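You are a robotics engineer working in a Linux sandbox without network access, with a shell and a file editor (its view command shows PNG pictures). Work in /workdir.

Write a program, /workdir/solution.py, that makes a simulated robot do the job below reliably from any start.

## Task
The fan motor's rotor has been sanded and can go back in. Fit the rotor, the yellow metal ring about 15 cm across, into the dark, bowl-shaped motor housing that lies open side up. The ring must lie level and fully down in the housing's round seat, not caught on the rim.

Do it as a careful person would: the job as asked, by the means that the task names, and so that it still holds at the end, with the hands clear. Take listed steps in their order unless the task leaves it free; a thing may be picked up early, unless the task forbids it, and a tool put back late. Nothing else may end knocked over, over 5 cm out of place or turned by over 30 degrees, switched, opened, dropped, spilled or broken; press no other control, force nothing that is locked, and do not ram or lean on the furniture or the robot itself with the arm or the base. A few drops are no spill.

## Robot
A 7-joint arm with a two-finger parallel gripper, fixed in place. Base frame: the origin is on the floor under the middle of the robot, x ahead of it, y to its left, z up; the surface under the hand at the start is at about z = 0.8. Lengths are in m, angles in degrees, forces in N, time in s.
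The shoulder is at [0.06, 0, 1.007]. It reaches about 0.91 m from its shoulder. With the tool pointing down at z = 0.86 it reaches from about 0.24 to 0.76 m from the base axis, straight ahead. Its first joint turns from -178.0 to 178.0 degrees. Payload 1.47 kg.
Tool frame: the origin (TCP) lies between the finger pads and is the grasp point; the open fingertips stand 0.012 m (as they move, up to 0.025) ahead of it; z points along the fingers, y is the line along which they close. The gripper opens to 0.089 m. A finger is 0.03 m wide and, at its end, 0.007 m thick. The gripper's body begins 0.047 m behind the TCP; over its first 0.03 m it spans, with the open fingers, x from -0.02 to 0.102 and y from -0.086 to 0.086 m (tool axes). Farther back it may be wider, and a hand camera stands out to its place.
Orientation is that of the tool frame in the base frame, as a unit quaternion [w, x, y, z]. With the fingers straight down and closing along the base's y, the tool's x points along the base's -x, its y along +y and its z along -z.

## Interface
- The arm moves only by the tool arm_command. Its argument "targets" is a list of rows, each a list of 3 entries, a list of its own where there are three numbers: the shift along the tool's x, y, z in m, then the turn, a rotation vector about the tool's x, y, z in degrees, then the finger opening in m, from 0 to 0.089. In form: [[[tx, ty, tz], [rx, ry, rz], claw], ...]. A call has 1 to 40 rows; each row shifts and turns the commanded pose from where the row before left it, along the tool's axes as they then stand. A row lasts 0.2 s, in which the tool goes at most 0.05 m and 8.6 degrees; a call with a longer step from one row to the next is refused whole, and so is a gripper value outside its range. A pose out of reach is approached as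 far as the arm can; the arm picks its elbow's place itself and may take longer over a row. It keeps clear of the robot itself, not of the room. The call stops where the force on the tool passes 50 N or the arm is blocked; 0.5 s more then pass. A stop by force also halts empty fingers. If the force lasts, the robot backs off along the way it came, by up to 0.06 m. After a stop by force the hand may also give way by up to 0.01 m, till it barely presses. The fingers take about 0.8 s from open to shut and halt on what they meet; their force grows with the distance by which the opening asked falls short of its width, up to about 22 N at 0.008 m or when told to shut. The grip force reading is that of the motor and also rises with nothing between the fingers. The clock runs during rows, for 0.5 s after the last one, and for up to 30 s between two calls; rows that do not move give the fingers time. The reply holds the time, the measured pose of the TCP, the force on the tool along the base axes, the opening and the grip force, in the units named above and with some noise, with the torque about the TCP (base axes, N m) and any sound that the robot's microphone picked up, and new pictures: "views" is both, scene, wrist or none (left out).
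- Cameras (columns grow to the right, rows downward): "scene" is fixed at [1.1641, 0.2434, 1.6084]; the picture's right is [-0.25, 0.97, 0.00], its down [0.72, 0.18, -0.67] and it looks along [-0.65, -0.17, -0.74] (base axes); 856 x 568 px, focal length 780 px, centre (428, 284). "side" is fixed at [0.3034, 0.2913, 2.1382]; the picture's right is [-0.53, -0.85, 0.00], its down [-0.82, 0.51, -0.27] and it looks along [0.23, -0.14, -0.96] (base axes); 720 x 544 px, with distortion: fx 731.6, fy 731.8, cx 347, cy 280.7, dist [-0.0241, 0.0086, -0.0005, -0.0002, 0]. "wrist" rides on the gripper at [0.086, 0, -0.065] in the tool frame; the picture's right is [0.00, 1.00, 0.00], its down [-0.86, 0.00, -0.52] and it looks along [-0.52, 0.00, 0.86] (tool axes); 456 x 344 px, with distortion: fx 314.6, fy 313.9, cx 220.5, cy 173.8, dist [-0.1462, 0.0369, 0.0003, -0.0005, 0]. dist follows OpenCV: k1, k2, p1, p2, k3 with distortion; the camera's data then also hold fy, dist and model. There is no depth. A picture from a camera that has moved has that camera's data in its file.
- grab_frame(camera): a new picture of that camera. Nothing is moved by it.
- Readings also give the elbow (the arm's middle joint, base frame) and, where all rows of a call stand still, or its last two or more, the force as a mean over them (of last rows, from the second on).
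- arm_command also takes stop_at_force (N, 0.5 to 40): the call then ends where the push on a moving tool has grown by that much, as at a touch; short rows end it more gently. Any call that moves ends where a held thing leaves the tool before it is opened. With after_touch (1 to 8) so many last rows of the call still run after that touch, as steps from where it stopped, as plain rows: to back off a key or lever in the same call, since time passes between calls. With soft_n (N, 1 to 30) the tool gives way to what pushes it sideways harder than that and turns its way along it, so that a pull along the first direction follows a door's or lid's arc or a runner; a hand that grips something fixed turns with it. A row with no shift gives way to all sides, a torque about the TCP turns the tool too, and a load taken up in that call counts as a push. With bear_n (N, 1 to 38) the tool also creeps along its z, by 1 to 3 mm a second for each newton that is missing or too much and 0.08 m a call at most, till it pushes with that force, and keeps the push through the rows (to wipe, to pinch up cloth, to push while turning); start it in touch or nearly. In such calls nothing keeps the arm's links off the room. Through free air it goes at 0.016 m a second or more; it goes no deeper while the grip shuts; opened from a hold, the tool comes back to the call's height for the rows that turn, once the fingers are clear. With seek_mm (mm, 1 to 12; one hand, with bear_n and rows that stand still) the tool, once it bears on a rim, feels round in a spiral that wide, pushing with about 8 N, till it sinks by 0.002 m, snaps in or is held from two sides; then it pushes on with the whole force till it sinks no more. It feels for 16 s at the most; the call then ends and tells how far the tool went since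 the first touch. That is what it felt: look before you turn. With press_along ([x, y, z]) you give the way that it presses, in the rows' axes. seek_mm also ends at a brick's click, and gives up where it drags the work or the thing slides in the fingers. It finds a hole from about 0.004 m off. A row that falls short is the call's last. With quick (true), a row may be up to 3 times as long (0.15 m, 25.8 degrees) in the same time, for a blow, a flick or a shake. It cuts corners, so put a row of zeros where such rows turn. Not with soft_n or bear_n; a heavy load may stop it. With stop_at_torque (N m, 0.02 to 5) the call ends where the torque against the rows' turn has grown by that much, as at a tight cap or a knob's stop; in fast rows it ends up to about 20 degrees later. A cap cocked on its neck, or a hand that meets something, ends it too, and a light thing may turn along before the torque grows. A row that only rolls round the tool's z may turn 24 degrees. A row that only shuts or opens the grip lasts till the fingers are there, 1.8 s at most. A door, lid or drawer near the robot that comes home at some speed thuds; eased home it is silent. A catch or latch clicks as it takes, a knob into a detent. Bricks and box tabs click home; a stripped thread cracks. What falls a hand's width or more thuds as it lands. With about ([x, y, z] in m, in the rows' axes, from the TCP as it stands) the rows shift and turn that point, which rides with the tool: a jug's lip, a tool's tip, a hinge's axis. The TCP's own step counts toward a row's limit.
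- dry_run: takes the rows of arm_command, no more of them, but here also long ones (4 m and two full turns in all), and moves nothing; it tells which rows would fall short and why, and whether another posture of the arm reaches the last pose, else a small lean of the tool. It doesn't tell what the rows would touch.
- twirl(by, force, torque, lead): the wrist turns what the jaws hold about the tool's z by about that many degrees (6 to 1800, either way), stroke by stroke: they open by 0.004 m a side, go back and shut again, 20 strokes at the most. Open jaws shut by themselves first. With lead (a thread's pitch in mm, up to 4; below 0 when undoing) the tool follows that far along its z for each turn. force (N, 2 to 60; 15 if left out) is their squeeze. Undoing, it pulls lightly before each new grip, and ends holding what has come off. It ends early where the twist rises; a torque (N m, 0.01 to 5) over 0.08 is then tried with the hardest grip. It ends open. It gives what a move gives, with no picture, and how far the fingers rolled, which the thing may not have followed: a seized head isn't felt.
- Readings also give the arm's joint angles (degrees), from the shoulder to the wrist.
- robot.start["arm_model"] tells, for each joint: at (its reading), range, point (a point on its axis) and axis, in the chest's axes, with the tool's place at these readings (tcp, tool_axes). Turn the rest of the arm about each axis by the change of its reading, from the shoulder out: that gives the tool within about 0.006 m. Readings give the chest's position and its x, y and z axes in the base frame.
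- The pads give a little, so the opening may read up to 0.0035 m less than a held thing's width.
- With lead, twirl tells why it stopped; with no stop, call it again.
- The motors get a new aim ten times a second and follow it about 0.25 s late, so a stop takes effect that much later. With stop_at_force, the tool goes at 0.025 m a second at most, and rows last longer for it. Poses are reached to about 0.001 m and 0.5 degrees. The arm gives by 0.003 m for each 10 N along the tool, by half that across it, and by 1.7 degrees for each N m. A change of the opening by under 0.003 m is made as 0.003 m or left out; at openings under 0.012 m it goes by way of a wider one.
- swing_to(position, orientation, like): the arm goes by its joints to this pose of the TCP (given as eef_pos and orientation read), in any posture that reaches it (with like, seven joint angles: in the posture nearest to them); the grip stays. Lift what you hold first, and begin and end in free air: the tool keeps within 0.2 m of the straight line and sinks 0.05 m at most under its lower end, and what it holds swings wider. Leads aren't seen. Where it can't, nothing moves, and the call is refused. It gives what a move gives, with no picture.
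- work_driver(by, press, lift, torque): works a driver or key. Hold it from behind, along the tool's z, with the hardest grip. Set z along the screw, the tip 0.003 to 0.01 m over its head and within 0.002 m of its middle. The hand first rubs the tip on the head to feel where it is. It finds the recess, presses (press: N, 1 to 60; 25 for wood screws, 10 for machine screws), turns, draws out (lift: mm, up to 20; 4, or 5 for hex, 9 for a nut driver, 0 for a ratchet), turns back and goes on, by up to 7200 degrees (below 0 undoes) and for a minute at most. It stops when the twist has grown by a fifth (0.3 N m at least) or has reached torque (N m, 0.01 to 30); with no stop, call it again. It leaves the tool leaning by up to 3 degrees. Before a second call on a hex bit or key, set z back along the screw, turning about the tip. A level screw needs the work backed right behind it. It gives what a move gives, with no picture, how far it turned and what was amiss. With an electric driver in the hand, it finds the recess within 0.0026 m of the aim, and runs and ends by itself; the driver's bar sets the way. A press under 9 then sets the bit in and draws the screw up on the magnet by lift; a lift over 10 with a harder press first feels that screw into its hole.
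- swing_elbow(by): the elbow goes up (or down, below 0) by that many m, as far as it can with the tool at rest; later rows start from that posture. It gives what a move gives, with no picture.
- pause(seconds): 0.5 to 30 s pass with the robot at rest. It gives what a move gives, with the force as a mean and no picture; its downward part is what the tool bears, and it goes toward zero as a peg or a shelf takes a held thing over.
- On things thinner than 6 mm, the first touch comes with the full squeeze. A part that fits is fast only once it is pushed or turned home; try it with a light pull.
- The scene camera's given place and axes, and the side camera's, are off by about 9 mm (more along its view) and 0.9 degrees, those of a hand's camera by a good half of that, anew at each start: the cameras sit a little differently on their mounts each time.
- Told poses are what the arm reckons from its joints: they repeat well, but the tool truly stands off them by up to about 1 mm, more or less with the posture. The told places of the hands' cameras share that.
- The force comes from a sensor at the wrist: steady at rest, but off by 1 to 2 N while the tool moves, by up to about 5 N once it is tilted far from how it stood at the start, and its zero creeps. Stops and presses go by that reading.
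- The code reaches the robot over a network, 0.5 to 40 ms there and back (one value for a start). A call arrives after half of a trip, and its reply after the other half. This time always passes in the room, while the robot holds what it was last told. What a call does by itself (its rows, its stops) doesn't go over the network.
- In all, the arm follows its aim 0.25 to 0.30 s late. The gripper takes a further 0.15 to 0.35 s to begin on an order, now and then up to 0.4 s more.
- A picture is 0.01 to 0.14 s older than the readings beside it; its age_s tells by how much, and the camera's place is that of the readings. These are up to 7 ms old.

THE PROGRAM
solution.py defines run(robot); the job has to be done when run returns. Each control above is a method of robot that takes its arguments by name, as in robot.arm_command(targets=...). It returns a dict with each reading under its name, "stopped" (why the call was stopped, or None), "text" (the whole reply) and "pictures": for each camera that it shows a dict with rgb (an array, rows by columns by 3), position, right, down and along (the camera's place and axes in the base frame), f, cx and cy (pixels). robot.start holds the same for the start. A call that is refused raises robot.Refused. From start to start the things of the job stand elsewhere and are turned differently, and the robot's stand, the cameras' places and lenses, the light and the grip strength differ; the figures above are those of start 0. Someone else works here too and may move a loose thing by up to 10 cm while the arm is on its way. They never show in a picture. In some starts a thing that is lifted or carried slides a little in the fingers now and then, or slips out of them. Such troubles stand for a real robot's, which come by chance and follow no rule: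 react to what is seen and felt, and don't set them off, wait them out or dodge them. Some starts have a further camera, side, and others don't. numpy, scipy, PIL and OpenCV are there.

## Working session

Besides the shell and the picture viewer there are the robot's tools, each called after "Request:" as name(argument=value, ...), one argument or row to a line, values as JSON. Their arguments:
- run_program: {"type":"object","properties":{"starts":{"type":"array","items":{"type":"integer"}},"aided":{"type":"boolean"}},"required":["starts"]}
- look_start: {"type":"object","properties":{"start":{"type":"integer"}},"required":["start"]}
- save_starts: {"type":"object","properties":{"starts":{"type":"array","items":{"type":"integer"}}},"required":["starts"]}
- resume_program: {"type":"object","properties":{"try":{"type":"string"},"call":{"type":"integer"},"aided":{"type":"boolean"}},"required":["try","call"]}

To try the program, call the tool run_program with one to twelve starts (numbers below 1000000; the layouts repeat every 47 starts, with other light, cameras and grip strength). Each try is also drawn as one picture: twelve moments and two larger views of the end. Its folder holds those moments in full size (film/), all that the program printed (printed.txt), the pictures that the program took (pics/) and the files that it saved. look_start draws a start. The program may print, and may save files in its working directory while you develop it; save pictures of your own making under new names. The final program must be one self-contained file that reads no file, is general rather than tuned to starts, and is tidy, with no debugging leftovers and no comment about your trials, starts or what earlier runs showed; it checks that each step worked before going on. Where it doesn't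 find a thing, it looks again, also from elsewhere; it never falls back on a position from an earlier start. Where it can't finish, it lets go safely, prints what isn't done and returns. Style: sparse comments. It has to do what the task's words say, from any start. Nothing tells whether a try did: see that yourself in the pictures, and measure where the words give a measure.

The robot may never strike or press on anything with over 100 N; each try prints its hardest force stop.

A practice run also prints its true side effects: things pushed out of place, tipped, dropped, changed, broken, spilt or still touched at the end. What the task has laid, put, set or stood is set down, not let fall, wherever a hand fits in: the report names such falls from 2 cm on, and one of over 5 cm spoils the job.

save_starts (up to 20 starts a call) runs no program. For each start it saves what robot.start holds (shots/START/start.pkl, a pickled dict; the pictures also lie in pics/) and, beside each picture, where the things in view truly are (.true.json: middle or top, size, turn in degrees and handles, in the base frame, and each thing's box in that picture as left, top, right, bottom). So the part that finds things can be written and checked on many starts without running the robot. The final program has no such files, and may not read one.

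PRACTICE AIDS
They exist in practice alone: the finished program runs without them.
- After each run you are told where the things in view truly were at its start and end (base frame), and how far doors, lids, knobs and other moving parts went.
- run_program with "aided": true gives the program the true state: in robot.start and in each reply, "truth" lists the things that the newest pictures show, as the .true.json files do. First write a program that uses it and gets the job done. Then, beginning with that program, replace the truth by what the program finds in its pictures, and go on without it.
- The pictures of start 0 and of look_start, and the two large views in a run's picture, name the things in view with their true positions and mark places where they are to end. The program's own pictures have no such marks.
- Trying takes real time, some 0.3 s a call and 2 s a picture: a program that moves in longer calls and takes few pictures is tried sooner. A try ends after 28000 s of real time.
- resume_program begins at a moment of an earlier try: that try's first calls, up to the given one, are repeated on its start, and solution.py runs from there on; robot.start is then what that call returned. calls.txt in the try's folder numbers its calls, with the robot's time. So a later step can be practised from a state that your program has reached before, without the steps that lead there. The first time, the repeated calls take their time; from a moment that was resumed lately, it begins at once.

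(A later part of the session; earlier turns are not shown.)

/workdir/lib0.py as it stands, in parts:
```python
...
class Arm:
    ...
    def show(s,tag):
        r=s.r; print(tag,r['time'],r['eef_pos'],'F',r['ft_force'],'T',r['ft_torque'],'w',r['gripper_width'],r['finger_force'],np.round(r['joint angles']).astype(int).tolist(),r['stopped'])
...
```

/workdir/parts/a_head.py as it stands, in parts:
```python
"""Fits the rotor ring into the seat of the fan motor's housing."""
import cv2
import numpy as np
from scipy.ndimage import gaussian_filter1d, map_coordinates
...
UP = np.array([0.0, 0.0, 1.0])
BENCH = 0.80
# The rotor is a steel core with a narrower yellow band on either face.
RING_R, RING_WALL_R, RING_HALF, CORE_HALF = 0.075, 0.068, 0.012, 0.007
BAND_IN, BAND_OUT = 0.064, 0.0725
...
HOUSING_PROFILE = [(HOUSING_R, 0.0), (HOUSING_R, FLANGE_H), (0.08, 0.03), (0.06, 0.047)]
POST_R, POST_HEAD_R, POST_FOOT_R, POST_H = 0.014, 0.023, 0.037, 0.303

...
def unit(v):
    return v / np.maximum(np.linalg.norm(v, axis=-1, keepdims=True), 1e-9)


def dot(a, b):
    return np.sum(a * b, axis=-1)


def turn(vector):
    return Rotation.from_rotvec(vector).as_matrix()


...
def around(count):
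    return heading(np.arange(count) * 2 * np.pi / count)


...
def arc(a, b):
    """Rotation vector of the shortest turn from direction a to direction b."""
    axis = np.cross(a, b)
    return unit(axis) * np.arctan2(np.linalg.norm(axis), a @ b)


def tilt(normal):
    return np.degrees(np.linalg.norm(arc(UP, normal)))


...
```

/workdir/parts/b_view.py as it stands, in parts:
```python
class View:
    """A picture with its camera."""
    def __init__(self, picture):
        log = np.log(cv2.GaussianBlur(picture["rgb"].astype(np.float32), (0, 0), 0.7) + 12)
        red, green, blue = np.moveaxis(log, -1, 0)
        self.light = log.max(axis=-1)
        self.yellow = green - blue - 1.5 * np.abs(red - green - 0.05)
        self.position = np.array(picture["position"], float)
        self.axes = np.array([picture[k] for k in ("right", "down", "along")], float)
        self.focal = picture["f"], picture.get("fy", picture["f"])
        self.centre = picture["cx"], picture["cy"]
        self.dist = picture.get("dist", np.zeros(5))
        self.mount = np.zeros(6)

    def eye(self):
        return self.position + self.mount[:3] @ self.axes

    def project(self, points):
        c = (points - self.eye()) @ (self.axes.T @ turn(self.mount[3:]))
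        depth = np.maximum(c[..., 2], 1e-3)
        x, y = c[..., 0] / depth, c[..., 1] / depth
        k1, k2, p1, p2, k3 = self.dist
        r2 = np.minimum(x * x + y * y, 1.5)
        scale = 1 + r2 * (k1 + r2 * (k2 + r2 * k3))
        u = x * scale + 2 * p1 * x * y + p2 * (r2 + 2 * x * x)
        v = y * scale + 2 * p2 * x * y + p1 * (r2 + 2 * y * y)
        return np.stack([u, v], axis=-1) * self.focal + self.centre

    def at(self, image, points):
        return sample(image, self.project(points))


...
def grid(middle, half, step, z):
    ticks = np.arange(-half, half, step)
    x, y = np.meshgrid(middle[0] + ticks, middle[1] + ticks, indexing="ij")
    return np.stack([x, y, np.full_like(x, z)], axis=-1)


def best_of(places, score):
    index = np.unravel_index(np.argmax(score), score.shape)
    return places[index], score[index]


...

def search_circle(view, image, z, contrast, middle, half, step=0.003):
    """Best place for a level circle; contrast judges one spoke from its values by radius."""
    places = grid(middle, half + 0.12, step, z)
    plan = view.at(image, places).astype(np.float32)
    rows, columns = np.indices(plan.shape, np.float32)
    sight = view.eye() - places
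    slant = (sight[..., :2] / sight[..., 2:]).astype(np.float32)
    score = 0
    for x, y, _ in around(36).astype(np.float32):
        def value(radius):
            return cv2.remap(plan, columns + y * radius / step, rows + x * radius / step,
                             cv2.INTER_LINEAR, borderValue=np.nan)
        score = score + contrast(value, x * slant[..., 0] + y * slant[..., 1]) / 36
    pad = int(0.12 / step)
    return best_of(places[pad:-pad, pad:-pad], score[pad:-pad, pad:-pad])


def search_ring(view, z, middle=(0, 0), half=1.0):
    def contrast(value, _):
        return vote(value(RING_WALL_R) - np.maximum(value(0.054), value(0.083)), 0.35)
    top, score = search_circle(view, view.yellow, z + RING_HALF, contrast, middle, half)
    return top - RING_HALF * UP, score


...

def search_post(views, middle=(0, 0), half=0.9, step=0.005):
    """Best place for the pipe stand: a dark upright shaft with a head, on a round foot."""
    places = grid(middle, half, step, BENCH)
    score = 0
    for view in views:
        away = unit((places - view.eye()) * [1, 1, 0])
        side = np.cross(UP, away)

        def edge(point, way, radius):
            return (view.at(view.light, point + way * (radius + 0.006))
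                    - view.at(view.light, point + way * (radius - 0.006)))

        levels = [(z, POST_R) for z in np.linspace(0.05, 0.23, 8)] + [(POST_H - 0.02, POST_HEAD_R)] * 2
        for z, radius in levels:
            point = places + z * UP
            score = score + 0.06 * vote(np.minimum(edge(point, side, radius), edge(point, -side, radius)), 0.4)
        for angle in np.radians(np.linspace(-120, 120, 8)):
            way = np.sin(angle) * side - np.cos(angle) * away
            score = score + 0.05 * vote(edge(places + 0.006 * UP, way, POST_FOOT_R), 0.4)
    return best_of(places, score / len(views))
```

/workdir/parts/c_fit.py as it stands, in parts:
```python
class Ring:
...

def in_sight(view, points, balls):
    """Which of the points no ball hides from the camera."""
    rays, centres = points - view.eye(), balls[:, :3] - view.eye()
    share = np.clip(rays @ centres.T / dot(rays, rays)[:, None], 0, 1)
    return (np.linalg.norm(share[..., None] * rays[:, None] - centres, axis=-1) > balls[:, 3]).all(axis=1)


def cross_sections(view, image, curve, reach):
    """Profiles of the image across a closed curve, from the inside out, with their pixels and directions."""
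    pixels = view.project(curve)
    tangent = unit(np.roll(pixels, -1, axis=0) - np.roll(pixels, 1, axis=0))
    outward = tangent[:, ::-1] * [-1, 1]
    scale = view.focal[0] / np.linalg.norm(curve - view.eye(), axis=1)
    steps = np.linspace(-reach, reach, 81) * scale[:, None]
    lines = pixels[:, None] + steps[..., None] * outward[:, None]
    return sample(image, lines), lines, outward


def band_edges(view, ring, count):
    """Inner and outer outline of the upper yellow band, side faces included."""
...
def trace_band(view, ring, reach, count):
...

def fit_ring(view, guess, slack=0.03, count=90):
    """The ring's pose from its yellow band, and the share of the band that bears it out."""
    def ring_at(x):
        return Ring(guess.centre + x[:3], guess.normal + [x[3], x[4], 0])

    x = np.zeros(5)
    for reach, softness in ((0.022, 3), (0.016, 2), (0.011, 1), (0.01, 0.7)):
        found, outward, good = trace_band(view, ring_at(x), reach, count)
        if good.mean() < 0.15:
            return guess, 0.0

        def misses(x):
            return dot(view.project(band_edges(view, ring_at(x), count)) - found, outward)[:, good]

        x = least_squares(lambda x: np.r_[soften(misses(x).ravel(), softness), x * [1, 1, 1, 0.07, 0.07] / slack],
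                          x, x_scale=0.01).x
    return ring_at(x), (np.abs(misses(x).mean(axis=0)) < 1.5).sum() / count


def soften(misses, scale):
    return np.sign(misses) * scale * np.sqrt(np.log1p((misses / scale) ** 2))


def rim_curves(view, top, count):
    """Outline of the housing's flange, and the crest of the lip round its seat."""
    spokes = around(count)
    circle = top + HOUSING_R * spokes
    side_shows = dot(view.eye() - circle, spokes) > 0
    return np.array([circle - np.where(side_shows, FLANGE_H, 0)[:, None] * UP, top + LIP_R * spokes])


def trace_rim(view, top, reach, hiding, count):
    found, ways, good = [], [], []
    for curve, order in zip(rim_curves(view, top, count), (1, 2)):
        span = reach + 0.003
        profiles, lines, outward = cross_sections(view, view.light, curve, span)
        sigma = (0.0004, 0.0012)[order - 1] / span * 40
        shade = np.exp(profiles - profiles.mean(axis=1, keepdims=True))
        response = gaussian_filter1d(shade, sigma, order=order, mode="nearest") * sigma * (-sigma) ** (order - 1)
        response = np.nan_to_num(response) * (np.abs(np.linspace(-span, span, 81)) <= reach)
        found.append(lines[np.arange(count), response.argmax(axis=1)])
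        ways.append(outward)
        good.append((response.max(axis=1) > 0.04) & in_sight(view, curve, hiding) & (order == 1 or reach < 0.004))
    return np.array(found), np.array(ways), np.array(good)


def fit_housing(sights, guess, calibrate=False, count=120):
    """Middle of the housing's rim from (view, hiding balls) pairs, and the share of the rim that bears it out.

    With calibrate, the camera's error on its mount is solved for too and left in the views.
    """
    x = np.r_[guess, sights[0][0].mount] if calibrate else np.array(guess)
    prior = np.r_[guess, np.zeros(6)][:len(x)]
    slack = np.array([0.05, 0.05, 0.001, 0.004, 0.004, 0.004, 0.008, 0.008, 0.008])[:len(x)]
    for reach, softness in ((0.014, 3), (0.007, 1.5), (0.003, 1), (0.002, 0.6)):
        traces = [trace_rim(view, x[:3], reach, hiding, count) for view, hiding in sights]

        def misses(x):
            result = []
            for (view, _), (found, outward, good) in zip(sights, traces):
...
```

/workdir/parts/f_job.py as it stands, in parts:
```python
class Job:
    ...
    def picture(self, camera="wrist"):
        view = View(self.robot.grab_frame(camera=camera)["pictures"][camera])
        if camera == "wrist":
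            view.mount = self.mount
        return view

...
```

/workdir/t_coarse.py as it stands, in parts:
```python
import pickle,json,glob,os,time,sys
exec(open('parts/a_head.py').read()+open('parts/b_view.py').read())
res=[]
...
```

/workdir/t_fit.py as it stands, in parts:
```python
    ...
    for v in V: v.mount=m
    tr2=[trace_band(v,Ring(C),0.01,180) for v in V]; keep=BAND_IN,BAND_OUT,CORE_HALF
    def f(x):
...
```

View /tmp/a.png

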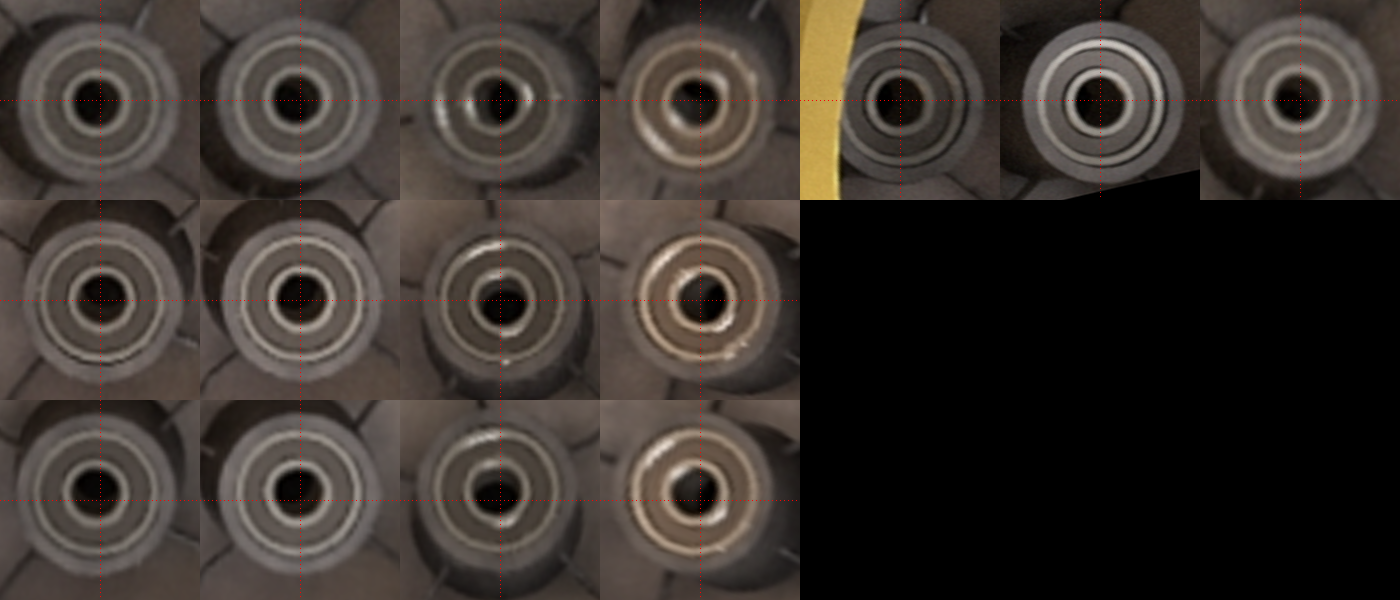

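```bash
cd /workdir; python3 - <<'E'
s=open('parts/a_head.py').read()
a=s.index('RING_R, RING_WALL_R'); b=s.index('POST_R, POST_HEAD_R')
s=s[:a]+'''RING_R, RING_WALL_R, RING_WALL, RING_HALF = 0.075, 0.068, 0.0148, 0.012
BAND_IN, BAND_OUT, BAND_BASE = 0.064, 0.0723, 0.0085
HOUSING_R, HOUSING_H, HUB_DEPTH, SEAT_DEPTH = 0.098, 0.055, 0.034, 0.027
HOUSING_PROFILE = [(HOUSING_R, 0.0), (HOUSING_R, 0.007), (0.08, 0.03), (0.06, 0.047)]
'''+s[b:]
open('parts/a_head.py','w').write(s)
s=open('parts/b_view.py').read()
s=s.replace('''        self.mount = np.zeros(6)
''','''        self.mount = np.zeros(6)  # shift and turn of the camera off its told place
''').replace('''        self.light = log''','''        self.grey = cv2.cvtColor(picture["rgb"], cv2.COLOR_RGB2GRAY)
        self.light = log''').replace('picture.get("dist", np.zeros(5))','np.array(picture.get("dist", np.zeros(5)), float)')
s=s.replace('''    def project(self, points):
        c = (points - self.eye()) @ (self.axes.T @ turn(self.mount[3:]))''','''    def frame(self):
        return self.axes.T @ turn(self.mount[3:])

    def rays(self, pixels):
        """Directions of pixels in the camera's own axes."""
        lens = np.array([[self.focal[0], 0, self.centre[0]], [0, self.focal[1], self.centre[1]], [0, 0, 1]])
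        flat = cv2.undistortPoints(np.array(pixels, float)[:, None], lens, self.dist)[:, 0]
        return unit(np.c_[flat, np.ones(len(flat))])

    def project(self, points):
        c = (points - self.eye()) @ self.frame()''')
s=s.replace('''def search_circle(view, image, z, contrast, middle, half, step=0.003):
    """Best place for a level circle; contrast judges one spoke from its values by radius."""
    places = grid(middle, half + 0.12, step, z)
''','''def search_circle(view, image, z, contrast, middle, half, normal=UP, step=0.003):
    """Best place for a circle in a plane; contrast judges one spoke from its values by radius."""
    places = grid((0, 0), half + 0.12, step, 0.0) @ turn(arc(UP, normal)).T + [middle[0], middle[1], z]
''').replace('def search_ring(view, z, middle=(0, 0), half=1.0):','def search_ring(view, middle=(0, 0), half=1.0, z=BENCH + RING_HALF, normal=UP):').replace('''contrast, middle, half)
    return top - RING_HALF * UP, score''','''contrast, middle, half, normal)
    return top - RING_HALF * normal, score''')
s=s.replace('def search_post(','''def search_hub(view, top, half):
    """Middle of the housing's rim, from the concentric circles of the hub and bearing below it."""
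    pattern = np.arange(0.005, 0.0215, 0.0006)[:, None, None] * around(32)
    hub = top - HUB_DEPTH * UP
    for reach, step in ((half, 0.0008), (0.0012, 0.0001)):
        places = grid(hub, reach, step, hub[2])
        slopes = np.diff(view.at(view.light, places[:, :, None, None] + pattern), axis=2)
        agreement = np.nan_to_num(np.tanh(slopes / 0.08)).mean(axis=3)
        hub, score = best_of(places, np.sqrt((agreement ** 2).mean(axis=2)))
    return hub + HUB_DEPTH * UP, score


def search_post(''')
open('parts/b_view.py','w').write(s)
s=open('parts/c_fit.py').read()
s=s.replace('CORE_HALF','BAND_BASE')
a=s.index('def in_sight'); b=s.index('def cross_sections'); s=s[:a]+s[b:]
a=s.index('def fit_ring')
s=s[:a]+'''def soften(misses, scale):
    return np.sign(misses) * scale * np.sqrt(np.log1p((misses / scale) ** 2))


def fit_ring(views, guess, prior=None, count=120):
    """The ring's pose from its yellow band, and the share of the band that bears it out."""
    def ring_at(x):
        return Ring(guess.centre + x[:3], guess.normal + [x[3], x[4], 0])

    def misses(x):
        return np.hstack([dot(view.project(band_edges(view, ring_at(x), count)) - found, outward)[:, good]
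                          for view, (found, outward, good) in zip(views, traces)])

    def errors(x):
        return np.r_[soften(misses(x).ravel(), softness), prior(ring_at(x)) if prior else x * [30, 30, 30, 2, 2]]

    x = np.zeros(5)
    for reach, softness in ((0.022, 3), (0.016, 2), (0.011, 1), (0.01, 0.7)):
        traces = [trace_band(view, ring_at(x), reach, count) for view in views]
        if misses(x).shape[1] < 0.1 * count:
            return guess, 0.0
        x = least_squares(errors, x, x_scale=0.01, max_nfev=25).x
    return ring_at(x), (np.abs(misses(x).mean(axis=0)) < 1.5).sum() / count / len(views)


def measure_ring(view, near):
    """Finds the ring in a close picture, lying flat, raised or aslant."""
    lies = [(z, UP) for z in (0, 0.03, 0.055)]
    lies += [(0.03, unit(UP + slope * way)) for slope in (0.25, 0.5) for way in around(8)]
    best = None, 0.0
    for batch in (lies[:3], lies[3:]):
        finds = [(*search_ring(view, near, 0.15, BENCH + RING_HALF + z, normal), normal) for z, normal in batch]
        for centre, score, normal in sorted(finds, key=lambda find: -find[1])[:2]:
            if score > 0.2 and best[1] < 0.8:
                best = max(best, fit_ring([view], Ring(centre, normal)), key=lambda fit: fit[1])
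        if best[1] > 0.7:
            break
    return best


def calibrate(views):
    """The hand camera's error on its mount, from spots that several of its pictures show."""
    sift = cv2.SIFT_create(nfeatures=1500, contrastThreshold=0.012, enable_precise_upscale=True)
    spots = [sift.detectAndCompute(view.grey, None) for view in views]
    pairs = []
    for (one, (keys, looks)), (two, (other_keys, other_looks)) in combinations(zip(views, spots), 2):
        if min(len(keys), len(other_keys)) < 10:
            continue
        pixels = np.array([(keys[a.queryIdx].pt, other_keys[a.trainIdx].pt)
                           for a, b in cv2.BFMatcher().knnMatch(looks, other_looks, 2)
                           if a.distance < 0.72 * b.distance]).reshape(-1, 2, 2)
        pixels = pixels[np.linalg.norm(pixels[:, 0] - pixels[:, 1], axis=1) > 5]
        if len(pixels) > 6:
            pairs.append((one, two, one.rays(pixels[:, 0]), two.rays(pixels[:, 1])))

    def gaps(mount):
        for view in views:
            view.mount = mount
        return np.concatenate([[]] + [dot(unit(np.cross(a @ one.frame().T, b @ two.frame().T)), two.eye() - one.eye())
                                      for one, two, a, b in pairs]) * 1000

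    mount = np.zeros(6)
    for softness in (5, 2, 0.5):
        mount = least_squares(lambda x: np.r_[soften(gaps(x), softness), x / 0.02], mount, x_scale=0.01).x
    return mount, (np.abs(gaps(mount)) < 0.6).sum()


'''
open('parts/c_fit.py','w').write(s)
s=open('parts/a_head.py').read().replace('import cv2\n','from itertools import combinations\n\nimport cv2\n'); open('parts/a_head.py','w').write(s)
E
cat > t_b3.py <<'E'
exec(open('t_fit.py').read().split("if __name__")[0])
for L in Ls:
    H=np.array(L[0]['seat']['top'])+0.027*UP; V=[View(l['pic']) for l in L]
    t=time.time(); m,n=calibrate(V[:4]); print(np.round(m*1e3,1),n,time.time()-t); m,n=calibrate(V[:7]); print(np.round(m*1e3,1),n)
    for k,(v,l) in enumerate(zip(V,L)):
        v.mount=m
        if k in (8,19,4,1,3): continue
        t=time.time(); top,sc=search_hub(v,H+[0.004,0.003,0],0.016); o=f'{k} hub {np.round((top-H)[:2]*1e3,1)} {sc:.2f} '
        C=np.array(l['ring']['centre'])
        if k>=5:
            if l['pose'][0][2]>0.95: r,sup=measure_ring(v,C+[0.03,0.02,0])
            else: r,sup=fit_ring([v],Ring(C))
            o+=f"ring {np.round((r.centre-C)*1e3,1)} tilt {tilt(r.normal):.1f}/{l['ring']['tilt']} sup {sup:.2f}"
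        print(o,round(time.time()-t,1))
E
python3 t_b3.py
```

```text
[  0.5 -23.  248.6  13.9 -17.3  -6.9] 118 0.460559606552124
[ 0.2 -1.  10.7 -0.3  5.  -0.5] 279
0 hub [ 0.4 -1. ] 0.61  0.4
2 hub [ 0.3 -0.9] 0.58  0.2
5 hub [-13.2 -14.2] 0.00 ring [ 0.3  0.5 -2.5] tilt 0.5/0 sup 1.00 0.3
6 hub [-13.2 -14.2] 0.00 ring [ 0.2  1.  -1.8] tilt 0.4/0 sup 0.46 0.3
7 hub [-13.2 -14.2] 0.00 ring [  1.5   2.1 -17.7] tilt 10.5/0 sup 0.15 0.3
9 hub [-13.2 -14.2] 0.00 ring [  0.8   2.6 -11.6] tilt 6.1/2 sup 0.15 0.3
10 hub [-13.2 -14.2] 0.00 ring [  4.7  -0.4 -12.6] tilt 9.2/2 sup 0.15 0.3
11 hub [ 0.5 -0.2] 0.62 ring [  4.6  -2.3 -10.5] tilt 9.8/2 sup 0.17 0.4
12 hub [ 0.4 -0.3] 0.64 ring [  4.1  -1.4 -11.3] tilt 9.7/2 sup 0.16 0.3
13 hub [ 0.3 -0.1] 0.67 ring [ 3.6 -0.3 -6.8] tilt 7.3/5 sup 0.13 0.3
14 hub [0.4 0.2] 0.71 ring [ 5.5 -4.7 -8.3] tilt 14.7/10 sup 0.17 0.4
15 hub [ 0.5 -0.2] 0.72 ring [ 6.2 -4.8 -8.5] tilt 14.7/10 sup 0.14 0.3
16 hub [ 0.5 -0.1] 0.72 ring [  1.8  -4.  -10.7] tilt 16.1/10 sup 0.15 0.3
17 hub [-0.2 -0.4] 0.72 ring [ -4.4   0.8 -15.4] tilt 9.7/0 sup 0.28 0.3
18 hub [-0.4 -0.8] 0.64 ring [-1.4  0.  -2.7] tilt 0.5/0 sup 1.00 0.5
[ -0.  -24.  249.6  -1.5  15.9  10.6] 138 0.45028066635131836
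[ 1.5  3.5 12.3 -5.3 -3.  -4.1] 358
0 hub [-0.2  0.4] 0.64  0.2
2 hub [0.2 0.6] 0.61  0.2
5 hub [-13.2 -14.2] 0.00 ring [ 0.7 -0.4 -2.7] tilt 0.2/0 sup 1.00 0.3
6 hub [-13.2 -14.2] 0.00 ring [ 0.7  0.2 -1.8] tilt 0.5/0 sup 0.50 0.2
7 hub [-13.2 -14.2] 0.00 ring [  2.4   1.7 -16.2] tilt 7.9/0 sup 0.19 0.3
9 hub [-13.2 -14.2] 0.00 ring [  1.6   1.2 -16.6] tilt 8.2/1 sup 0.19 0.3
10 hub [-13.2 -14.2] 0.00 ring [  0.8   1.4 -15.5] tilt 10.8/6 sup 0.21 0.3
11 hub [-13.2   5.8] 0.08 ring [  1.2   1.4 -15.8] tilt 10.8/6 sup 0.23 0.3
12 hub [-9.8  4.6] 0.07 ring [  1.5   2.4 -15.3] tilt 10.0/4 sup 0.17 0.3
13 hub [-12.9   5. ] 0.06 ring [  1.9   1.8 -13.3] tilt 7.0/3 sup 0.17 0.4
14 hub [-13.2   0.3] 0.08 ring [  1.5   3.6 -15.7] tilt 10.8/3 sup 0.17 0.3
15 hub [ 2.5 12.2] 0.06 ring [  2.1   4.8 -13.8] tilt 6.7/0 sup 0.17 0.3
16 hub [ 2.6 12.2] 0.05 ring [  1.8   3.9 -16.4] tilt 8.0/0 sup 0.17 0.3
17 hub [18.6  3.2] 0.10 ring [ 1.8  1.2 -3.4] tilt 1.1/0 sup 0.37 0.3
18 hub [ 16.4 -14.2] 0.08 ring [ 1.4  1.2 -4. ] tilt 0.2/0 sup 1.00 0.4
[  0.2 -23.  247.9  -2.8  17.    6.9] 214 0.4698052406311035
[-2.9 -5.7 -5.9 -6.5 11.3 -0.9] 565
0 hub [-1.9 -1.2] 0.62  0.3
2 hub [-2.2 -0.8] 0.59  0.2
5 hub [-13.2 -14.2] 0.00 ring [-0.4 -1.2 -3.3] tilt 0.4/0 sup 1.00 0.3
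6 hub [-13.2 -14.2] 0.00 ring [-0.2 -0.1 -2.3] tilt 0.3/0 sup 0.57 0.3
7 hub [-13.2 -14.2] 0.00 ring [  3.    2.2 -19.3] tilt 9.3/0 sup 0.23 0.3
9 hub [-13.2 -14.2] 0.00 ring [  1.3   1.7 -18. ] tilt 8.5/1 sup 0.22 0.3
10 hub [-13.2 -14.2] 0.00 ring [ 0.8 -0.2 -2.5] tilt 1.0/0 sup 0.78 0.3
11 hub [-13.2 -14.2] 0.00 ring [ 0.7  0.6 -3.6] tilt 0.5/0 sup 1.00 0.4
```

```bash
cd /workdir && ls && wc -l parts/* && cat parts/a_head.py parts/b_view.py
```

```text
lib0.py
lst.py
mont.py
parts
pics
runs
shots
solution.py
start0
t_b2.py
t_b3.py
t_ba.py
t_body.py
t_coarse.py
t_fit.py
   65 parts/a_head.py
  127 parts/b_view.py
  129 parts/c_fit.py
   81 parts/d_kin.py
  158 parts/e_arm.py
   47 parts/f_job.py
   45 parts/x_collect.py
  652 total
"""Fits the rotor ring into the seat of the fan motor's housing."""
from itertools import combinations

import cv2
import numpy as np
from scipy.ndimage import gaussian_filter1d, map_coordinates
from scipy.optimize import least_squares
from scipy.spatial.transform import Rotation

UP = np.array([0.0, 0.0, 1.0])
BENCH = 0.80

# The rotor is a steel core with a narrower yellow band on either face.
RING_R, RING_WALL_R, RING_WALL, RING_HALF = 0.075, 0.068, 0.0148, 0.012
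BAND_IN, BAND_OUT, BAND_BASE = 0.064, 0.0723, 0.0085
HOUSING_R, HOUSING_H, HUB_DEPTH, SEAT_DEPTH = 0.098, 0.055, 0.034, 0.027
HOUSING_PROFILE = [(HOUSING_R, 0.0), (HOUSING_R, 0.007), (0.08, 0.03), (0.06, 0.047)]
POST_R, POST_HEAD_R, POST_FOOT_R, POST_H = 0.014, 0.023, 0.037, 0.303

TIP = 0.025
OPEN, AJAR = 0.089, 0.03


class Setback(Exception):
    """A step did not work."""


def unit(v):
    return v / np.maximum(np.linalg.norm(v, axis=-1, keepdims=True), 1e-9)


def dot(a, b):
    return np.sum(a * b, axis=-1)


def turn(vector):
    return Rotation.from_rotvec(vector).as_matrix()


def heading(angle):
    return np.stack([np.cos(angle), np.sin(angle), np.zeros_like(angle)], axis=-1)


def around(count):
    return heading(np.arange(count) * 2 * np.pi / count)


def wrap(angle):
    return (angle + np.pi) % (2 * np.pi) - np.pi


def arc(a, b):
    """Rotation vector of the shortest turn from direction a to direction b."""
    axis = np.cross(a, b)
    return unit(axis) * np.arctan2(np.linalg.norm(axis), a @ b)


def tilt(normal):
    return np.degrees(np.linalg.norm(arc(UP, normal)))


def apart(a, b):
    return np.linalg.norm((a - b)[..., :2], axis=-1)


class View:
    """A picture with its camera."""

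    def __init__(self, picture):
        log = np.log(cv2.GaussianBlur(picture["rgb"].astype(np.float32), (0, 0), 0.7) + 12)
        red, green, blue = np.moveaxis(log, -1, 0)
        self.grey = cv2.cvtColor(picture["rgb"], cv2.COLOR_RGB2GRAY)
        self.light = log.max(axis=-1)
        self.yellow = green - blue - 1.5 * np.abs(red - green - 0.05)
        self.position = np.array(picture["position"], float)
        self.axes = np.array([picture[k] for k in ("right", "down", "along")], float)
        self.focal = picture["f"], picture.get("fy", picture["f"])
        self.centre = picture["cx"], picture["cy"]
        self.dist = np.array(picture.get("dist", np.zeros(5)), float)
        self.mount = np.zeros(6)  # shift and turn of the camera off its told place

    def eye(self):
        return self.position + self.mount[:3] @ self.axes

    def frame(self):
        return self.axes.T @ turn(self.mount[3:])

    def rays(self, pixels):
        """Directions of pixels in the camera's own axes."""
        lens = np.array([[self.focal[0], 0, self.centre[0]], [0, self.focal[1], self.centre[1]], [0, 0, 1]])
        flat = cv2.undistortPoints(np.array(pixels, float)[:, None], lens, self.dist)[:, 0]
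        return unit(np.c_[flat, np.ones(len(flat))])

    def project(self, points):
        c = (points - self.eye()) @ self.frame()
        depth = np.maximum(c[..., 2], 1e-3)
        x, y = c[..., 0] / depth, c[..., 1] / depth
        k1, k2, p1, p2, k3 = self.dist
        r2 = np.minimum(x * x + y * y, 1.5)
        scale = 1 + r2 * (k1 + r2 * (k2 + r2 * k3))
        u = x * scale + 2 * p1 * x * y + p2 * (r2 + 2 * x * x)
        v = y * scale + 2 * p2 * x * y + p1 * (r2 + 2 * y * y)
        return np.stack([u, v], axis=-1) * self.focal + self.centre

    def at(self, image, points):
        return sample(image, self.project(points))


def sample(image, pixels):
    return map_coordinates(image, [pixels[..., 1], pixels[..., 0]], order=1, cval=np.nan)


def grid(middle, half, step, z):
    ticks = np.arange(-half, half, step)
    x, y = np.meshgrid(middle[0] + ticks, middle[1] + ticks, indexing="ij")
    return np.stack([x, y, np.full_like(x, z)], axis=-1)


def best_of(places, score):
    index = np.unravel_index(np.argmax(score), score.shape)
    return places[index], score[index]


def vote(contrast, full):
    return np.nan_to_num(np.clip(contrast / full, -0.5, 1))


def search_circle(view, image, z, contrast, middle, half, normal=UP, step=0.003):
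    """Best place for a circle in a plane; contrast judges one spoke from its values by radius."""
    places = grid((0, 0), half + 0.12, step, 0.0) @ turn(arc(UP, normal)).T + [middle[0], middle[1], z]
    plan = view.at(image, places).astype(np.float32)
    rows, columns = np.indices(plan.shape, np.float32)
    sight = view.eye() - places
    slant = (sight[..., :2] / sight[..., 2:]).astype(np.float32)
    score = 0
    for x, y, _ in around(36).astype(np.float32):
        def value(radius):
            return cv2.remap(plan, columns + y * radius / step, rows + x * radius / step,
                             cv2.INTER_LINEAR, borderValue=np.nan)
        score = score + contrast(value, x * slant[..., 0] + y * slant[..., 1]) / 36
    pad = int(0.12 / step)
    return best_of(places[pad:-pad, pad:-pad], score[pad:-pad, pad:-pad])


def search_ring(view, middle=(0, 0), half=1.0, z=BENCH + RING_HALF, normal=UP):
    def contrast(value, _):
        return vote(value(RING_WALL_R) - np.maximum(value(0.054), value(0.083)), 0.35)
    top, score = search_circle(view, view.yellow, z + RING_HALF, contrast, middle, half, normal)
    return top - RING_HALF * normal, score


def search_housing(view, middle=(0, 0), half=1.0):
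    def contrast(value, slant):
        outline = np.maximum.reduce([radius + depth * slant for radius, depth in HOUSING_PROFILE])
        return vote(value(outline + 0.008) - np.maximum(value(outline - 0.006), value(0.083)), 0.5)
    return search_circle(view, view.light, BENCH + HOUSING_H, contrast, middle, half)


def search_hub(view, top, half):
    """Middle of the housing's rim, from the concentric circles of the hub and bearing below it."""
    pattern = np.arange(0.005, 0.0215, 0.0006)[:, None, None] * around(32)
    hub = top - HUB_DEPTH * UP
    for reach, step in ((half, 0.0008), (0.0012, 0.0001)):
        places = grid(hub, reach, step, hub[2])
        slopes = np.diff(view.at(view.light, places[:, :, None, None] + pattern), axis=2)
        agreement = np.nan_to_num(np.tanh(slopes / 0.08)).mean(axis=3)
        hub, score = best_of(places, np.sqrt((agreement ** 2).mean(axis=2)))
    return hub + HUB_DEPTH * UP, score


def search_post(views, middle=(0, 0), half=0.9, step=0.005):
    """Best place for the pipe stand: a dark upright shaft with a head, on a round foot."""
    places = grid(middle, half, step, BENCH)
    score = 0
    for view in views:
        away = unit((places - view.eye()) * [1, 1, 0])
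        side = np.cross(UP, away)

        def edge(point, way, radius):
            return (view.at(view.light, point + way * (radius + 0.006))
                    - view.at(view.light, point + way * (radius - 0.006)))

        levels = [(z, POST_R) for z in np.linspace(0.05, 0.23, 8)] + [(POST_H - 0.02, POST_HEAD_R)] * 2
        for z, radius in levels:
            point = places + z * UP
            score = score + 0.06 * vote(np.minimum(edge(point, side, radius), edge(point, -side, radius)), 0.4)
        for angle in np.radians(np.linspace(-120, 120, 8)):
            way = np.sin(angle) * side - np.cos(angle) * away
            score = score + 0.05 * vote(edge(places + 0.006 * UP, way, POST_FOOT_R), 0.4)
    return best_of(places, score / len(views))
```

```bash
cd /workdir && cat parts/c_fit.py parts/d_kin.py
```

```text
class Ring:
    def __init__(self, centre, normal=UP):
        self.centre, self.normal = np.array(centre, float), unit(normal)

    def spokes(self, count):
        return around(count) @ turn(arc(UP, self.normal)).T

    def balls(self, count=20, radius=0.014):
        return np.c_[self.centre + RING_WALL_R * self.spokes(count), np.full(count, radius)]

    def lowest(self):
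        return self.centre[2] - RING_HALF * self.normal[2] - BAND_OUT * np.linalg.norm(self.normal[:2])

    def into(self, position, axes):
        return Ring((self.centre - position) @ axes, -self.normal @ axes)

    def out_of(self, position, axes):
        return Ring(position + axes @ self.centre, -axes @ self.normal)


def cross_sections(view, image, curve, reach):
    """Profiles of the image across a closed curve, from the inside out, with their pixels and directions."""
    pixels = view.project(curve)
    tangent = unit(np.roll(pixels, -1, axis=0) - np.roll(pixels, 1, axis=0))
    outward = tangent[:, ::-1] * [-1, 1]
    scale = view.focal[0] / np.linalg.norm(curve - view.eye(), axis=1)
    steps = np.linspace(-reach, reach, 81) * scale[:, None]
    lines = pixels[:, None] + steps[..., None] * outward[:, None]
    return sample(image, lines), lines, outward


def band_edges(view, ring, count):
    """Inner and outer outline of the upper yellow band, side faces included."""
    spokes = ring.spokes(count)
    edges = []
    for radius, sign in ((BAND_IN, -1), (BAND_OUT, 1)):
        circle = ring.centre + radius * spokes
        side_shows = sign * dot(view.eye() - circle, spokes) > 0
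        edges.append(circle + np.where(side_shows, BAND_BASE, RING_HALF)[:, None] * ring.normal)
    return np.array(edges)


def trace_band(view, ring, reach, count):
    edges = band_edges(view, ring, count)
    profiles, lines, outward = cross_sections(view, view.yellow, edges.mean(axis=0), reach)
    expected = view.project(edges)
    found = np.full((2, count, 2), np.nan)
    for i, profile in enumerate(profiles):
        if np.isnan(profile).mean() > 0.4:
            continue
        peak, floor = np.nanargmax(profile), np.nanpercentile(profile, 15)
        level = (np.nanpercentile(profile, 88) + floor) / 2
        beside = np.flatnonzero(profile < level)
        k = np.searchsorted(beside, peak)
        if level - floor > 0.1 and 0 < k < len(beside):
            for side, (a, b) in enumerate(((beside[k - 1], beside[k - 1] + 1), (beside[k], beside[k] - 1))):
                share = (level - profile[a]) / (profile[b] - profile[a])
                found[side, i] = lines[i, a] + share * (lines[i, b] - lines[i, a])
    width, wanted = (dot(pair[1] - pair[0], outward) for pair in (found, expected))
    return found, outward, (width > 0.6 * wanted) & (width < 1.4 * wanted + 2)


def soften(misses, scale):
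    return np.sign(misses) * scale * np.sqrt(np.log1p((misses / scale) ** 2))


def fit_ring(views, guess, prior=None, count=120):
    """The ring's pose from its yellow band, and the share of the band that bears it out."""
    def ring_at(x):
        return Ring(guess.centre + x[:3], guess.normal + [x[3], x[4], 0])

    def misses(x):
        return np.hstack([dot(view.project(band_edges(view, ring_at(x), count)) - found, outward)[:, good]
                          for view, (found, outward, good) in zip(views, traces)])

    def errors(x):
        return np.r_[soften(misses(x).ravel(), softness), prior(ring_at(x)) if prior else x * [30, 30, 30, 2, 2]]

    x = np.zeros(5)
    for reach, softness in ((0.022, 3), (0.016, 2), (0.011, 1), (0.01, 0.7)):
        traces = [trace_band(view, ring_at(x), reach, count) for view in views]
        if misses(x).shape[1] < 0.1 * count:
            return guess, 0.0
        x = least_squares(errors, x, x_scale=0.01, max_nfev=25).x
    return ring_at(x), (np.abs(misses(x).mean(axis=0)) < 1.5).sum() / count / len(views)


def measure_ring(view, near):
    """Finds the ring in a close picture, lying flat, raised or aslant."""
    lies = [(z, UP) for z in (0, 0.03, 0.055)]
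    lies += [(0.03, unit(UP + slope * way)) for slope in (0.25, 0.5) for way in around(8)]
    best = None, 0.0
    for batch in (lies[:3], lies[3:]):
        finds = [(*search_ring(view, near, 0.15, BENCH + RING_HALF + z, normal), normal) for z, normal in batch]
        for centre, score, normal in sorted(finds, key=lambda find: -find[1])[:2]:
            if score > 0.2 and best[1] < 0.8:
                best = max(best, fit_ring([view], Ring(centre, normal)), key=lambda fit: fit[1])
        if best[1] > 0.7:
            break
    return best


def calibrate(views):
    """The hand camera's error on its mount, from spots that several of its pictures show."""
    sift = cv2.SIFT_create(nfeatures=1500, contrastThreshold=0.012, enable_precise_upscale=True)
    spots = [sift.detectAndCompute(view.grey, None) for view in views]
    pairs = []
    for (one, (keys, looks)), (two, (other_keys, other_looks)) in combinations(zip(views, spots), 2):
        if min(len(keys), len(other_keys)) < 10:
            continue
        pixels = np.array([(keys[a.queryIdx].pt, other_keys[a.trainIdx].pt)
                           for a, b in cv2.BFMatcher().knnMatch(looks, other_looks, 2)
                           if a.distance < 0.72 * b.distance]).reshape(-1, 2, 2)
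        pixels = pixels[np.linalg.norm(pixels[:, 0] - pixels[:, 1], axis=1) > 5]
        if len(pixels) > 6:
            pairs.append((one, two, one.rays(pixels[:, 0]), two.rays(pixels[:, 1])))

    def gaps(mount):
        for view in views:
            view.mount = mount
        return np.concatenate([[]] + [dot(unit(np.cross(a @ one.frame().T, b @ two.frame().T)), two.eye() - one.eye())
                                      for one, two, a, b in pairs]) * 1000

    mount = np.zeros(6)
    for softness in (5, 2, 0.5):
        mount = least_squares(lambda x: np.r_[soften(gaps(x), softness), x / 0.02], mount, x_scale=0.01).x
    return mount, (np.abs(gaps(mount)) < 0.6).sum()


# A stance is a tool pose about the shoulder's upright axis:
# azimuth, distance, height, twist of the hand, and its lean as a level rotation vector.
def pose_of(stances, shoulder):
    s = np.atleast_2d(stances)
    position = shoulder * [1, 1, 0] + s[:, 1:2] * heading(s[:, 0]) + s[:, 2:3] * UP
    lean = turn(np.c_[s[:, 4:6], np.zeros(len(s))])
    return position, turn(s[:, :1] * UP) @ lean @ turn(-s[:, 3:4] * UP) * [1, -1, -1]


def stance_of(position, axes, shoulder):
    x, y, _ = position - shoulder
    azimuth = np.arctan2(y, x)
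    local = turn(-azimuth * UP) @ axes
    lean = arc(-UP, local[:, 2])
    upright = turn(-lean) @ local
    twist = -np.arctan2(upright[1, 0], upright[0, 0])
    return np.array([azimuth, np.hypot(x, y), position[2], twist, lean[0], lean[1]])


class Body:
    """The arm with its elbow straight up, wrapped in balls for clearance checks."""

    # Rows are x, y, z, radius: in the tool's axes, and from the wrist along, left of and above the forearm.
    HAND = np.array([
        [0, 0, 0.008, 0.024], [0, 0.025, -0.025, 0.027], [0, -0.025, -0.025, 0.027],
        [0, 0.04, -0.065, 0.035], [0, -0.04, -0.065, 0.035], [0, 0, -0.11, 0.05], [0, 0, -0.16, 0.048],
        [0, 0, -0.2, 0.044], [0, 0, -0.245, 0.046], [0.095, 0, -0.075, 0.035], [0.06, 0, -0.11, 0.03],
        [-0.05, 0, -0.11, 0.035]])
    SPREAD = np.array([[0, 0.05, -0.005, 0.024], [0, -0.05, -0.005, 0.024],
                       [0, 0.068, -0.05, 0.026], [0, -0.068, -0.05, 0.026]])
    FOREARM = np.array([
        [0, 0.035, 0, 0.048], [0.04, 0.015, 0, 0.048],
        [0, -0.02, 0, 0.048], [0, -0.07, 0, 0.048], [-0.06, -0.075, 0, 0.042], [-0.11, -0.05, 0, 0.045],
        [-0.15, -0.015, 0, 0.045], [-0.19, 0, 0, 0.047], [-0.24, 0, 0, 0.05], [-0.28, 0.02, -0.02, 0.06],
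        [-0.34, 0.05, -0.075, 0.065], [-0.34, -0.02, -0.075, 0.065]])

    def __init__(self, start):
        model = start["arm_model"]
        points, axes = np.array(model["point"]), np.array(model["axis"])
        self.shoulder = points[0] + start["chest position"]
        upper, fore = points[3] - points[1], points[5] - points[3]
        self.upper, self.fore = np.linalg.norm(upper), np.linalg.norm(fore)
        self.upper_bend = np.linalg.norm(arc(upper, axes[2]))
        self.fore_bend = np.linalg.norm(arc(fore, axes[4]))
        hand = np.array(model["tcp"]) - points[5]
        self.hand = hand @ axes[6]
        self.offset = np.linalg.norm(np.cross(hand, axes[6]))

    def solve(self, position, axes):
        """Joint angles, wrist points, forearm axes and the reach to spare for rows of tool poses."""
        tool = axes[..., 2]
        foot = position - self.hand * tool - self.shoulder
        along = foot * [1, 1, 0]
        for _ in range(4):
            out = unit(along - dot(along, tool)[:, None] * tool)
            wrist = foot - self.offset * out
            span = np.linalg.norm(wrist, axis=1)
            azimuth, rise = np.arctan2(wrist[:, 1], wrist[:, 0]), np.arcsin(wrist[:, 2] / span)
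            near, far = (np.arccos(np.clip((a * a + span ** 2 - b * b) / (2 * a * span), -1, 1))
                         for a, b in ((self.upper, self.fore), (self.fore, self.upper)))
            slope = rise - far - self.fore_bend
            along = np.cos(slope)[:, None] * heading(azimuth) + np.sin(slope)[:, None] * UP
        left, level = unit(np.cross(along, tool)), heading(azimuth + np.pi / 2)
        pitch = np.pi / 2 - rise - near - self.upper_bend
        joints = np.degrees(np.stack([
            azimuth, pitch, 0 * pitch, np.pi / 2 - slope - pitch,
            np.arctan2(dot(np.cross(level, left), along), dot(level, left)), np.arccos(dot(along, tool)),
            np.arctan2(dot(np.cross(out, axes[..., 0]), tool), dot(out, axes[..., 0]))], axis=1))
        forearm = np.stack([along, left, np.cross(along, left)], axis=1)
        return joints, wrist + self.shoulder, forearm, np.minimum(self.upper + self.fore - 0.004 - span, span - 0.22)

    def balls(self, stances, extra):
        """Centres and radii of the balls at each stance, and the reach to spare."""
        position, axes = pose_of(stances, self.shoulder)
        _, wrist, forearm, spare = self.solve(position, axes)
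        hand = np.vstack([self.HAND, extra])
        centres = np.concatenate([position[:, None] + hand[:, :3] @ axes.transpose(0, 2, 1),
                                  wrist[:, None] + self.FOREARM[:, :3] @ forearm], axis=1)
        return centres, np.r_[hand[:, 3], self.FOREARM[:, 3]], spare
```

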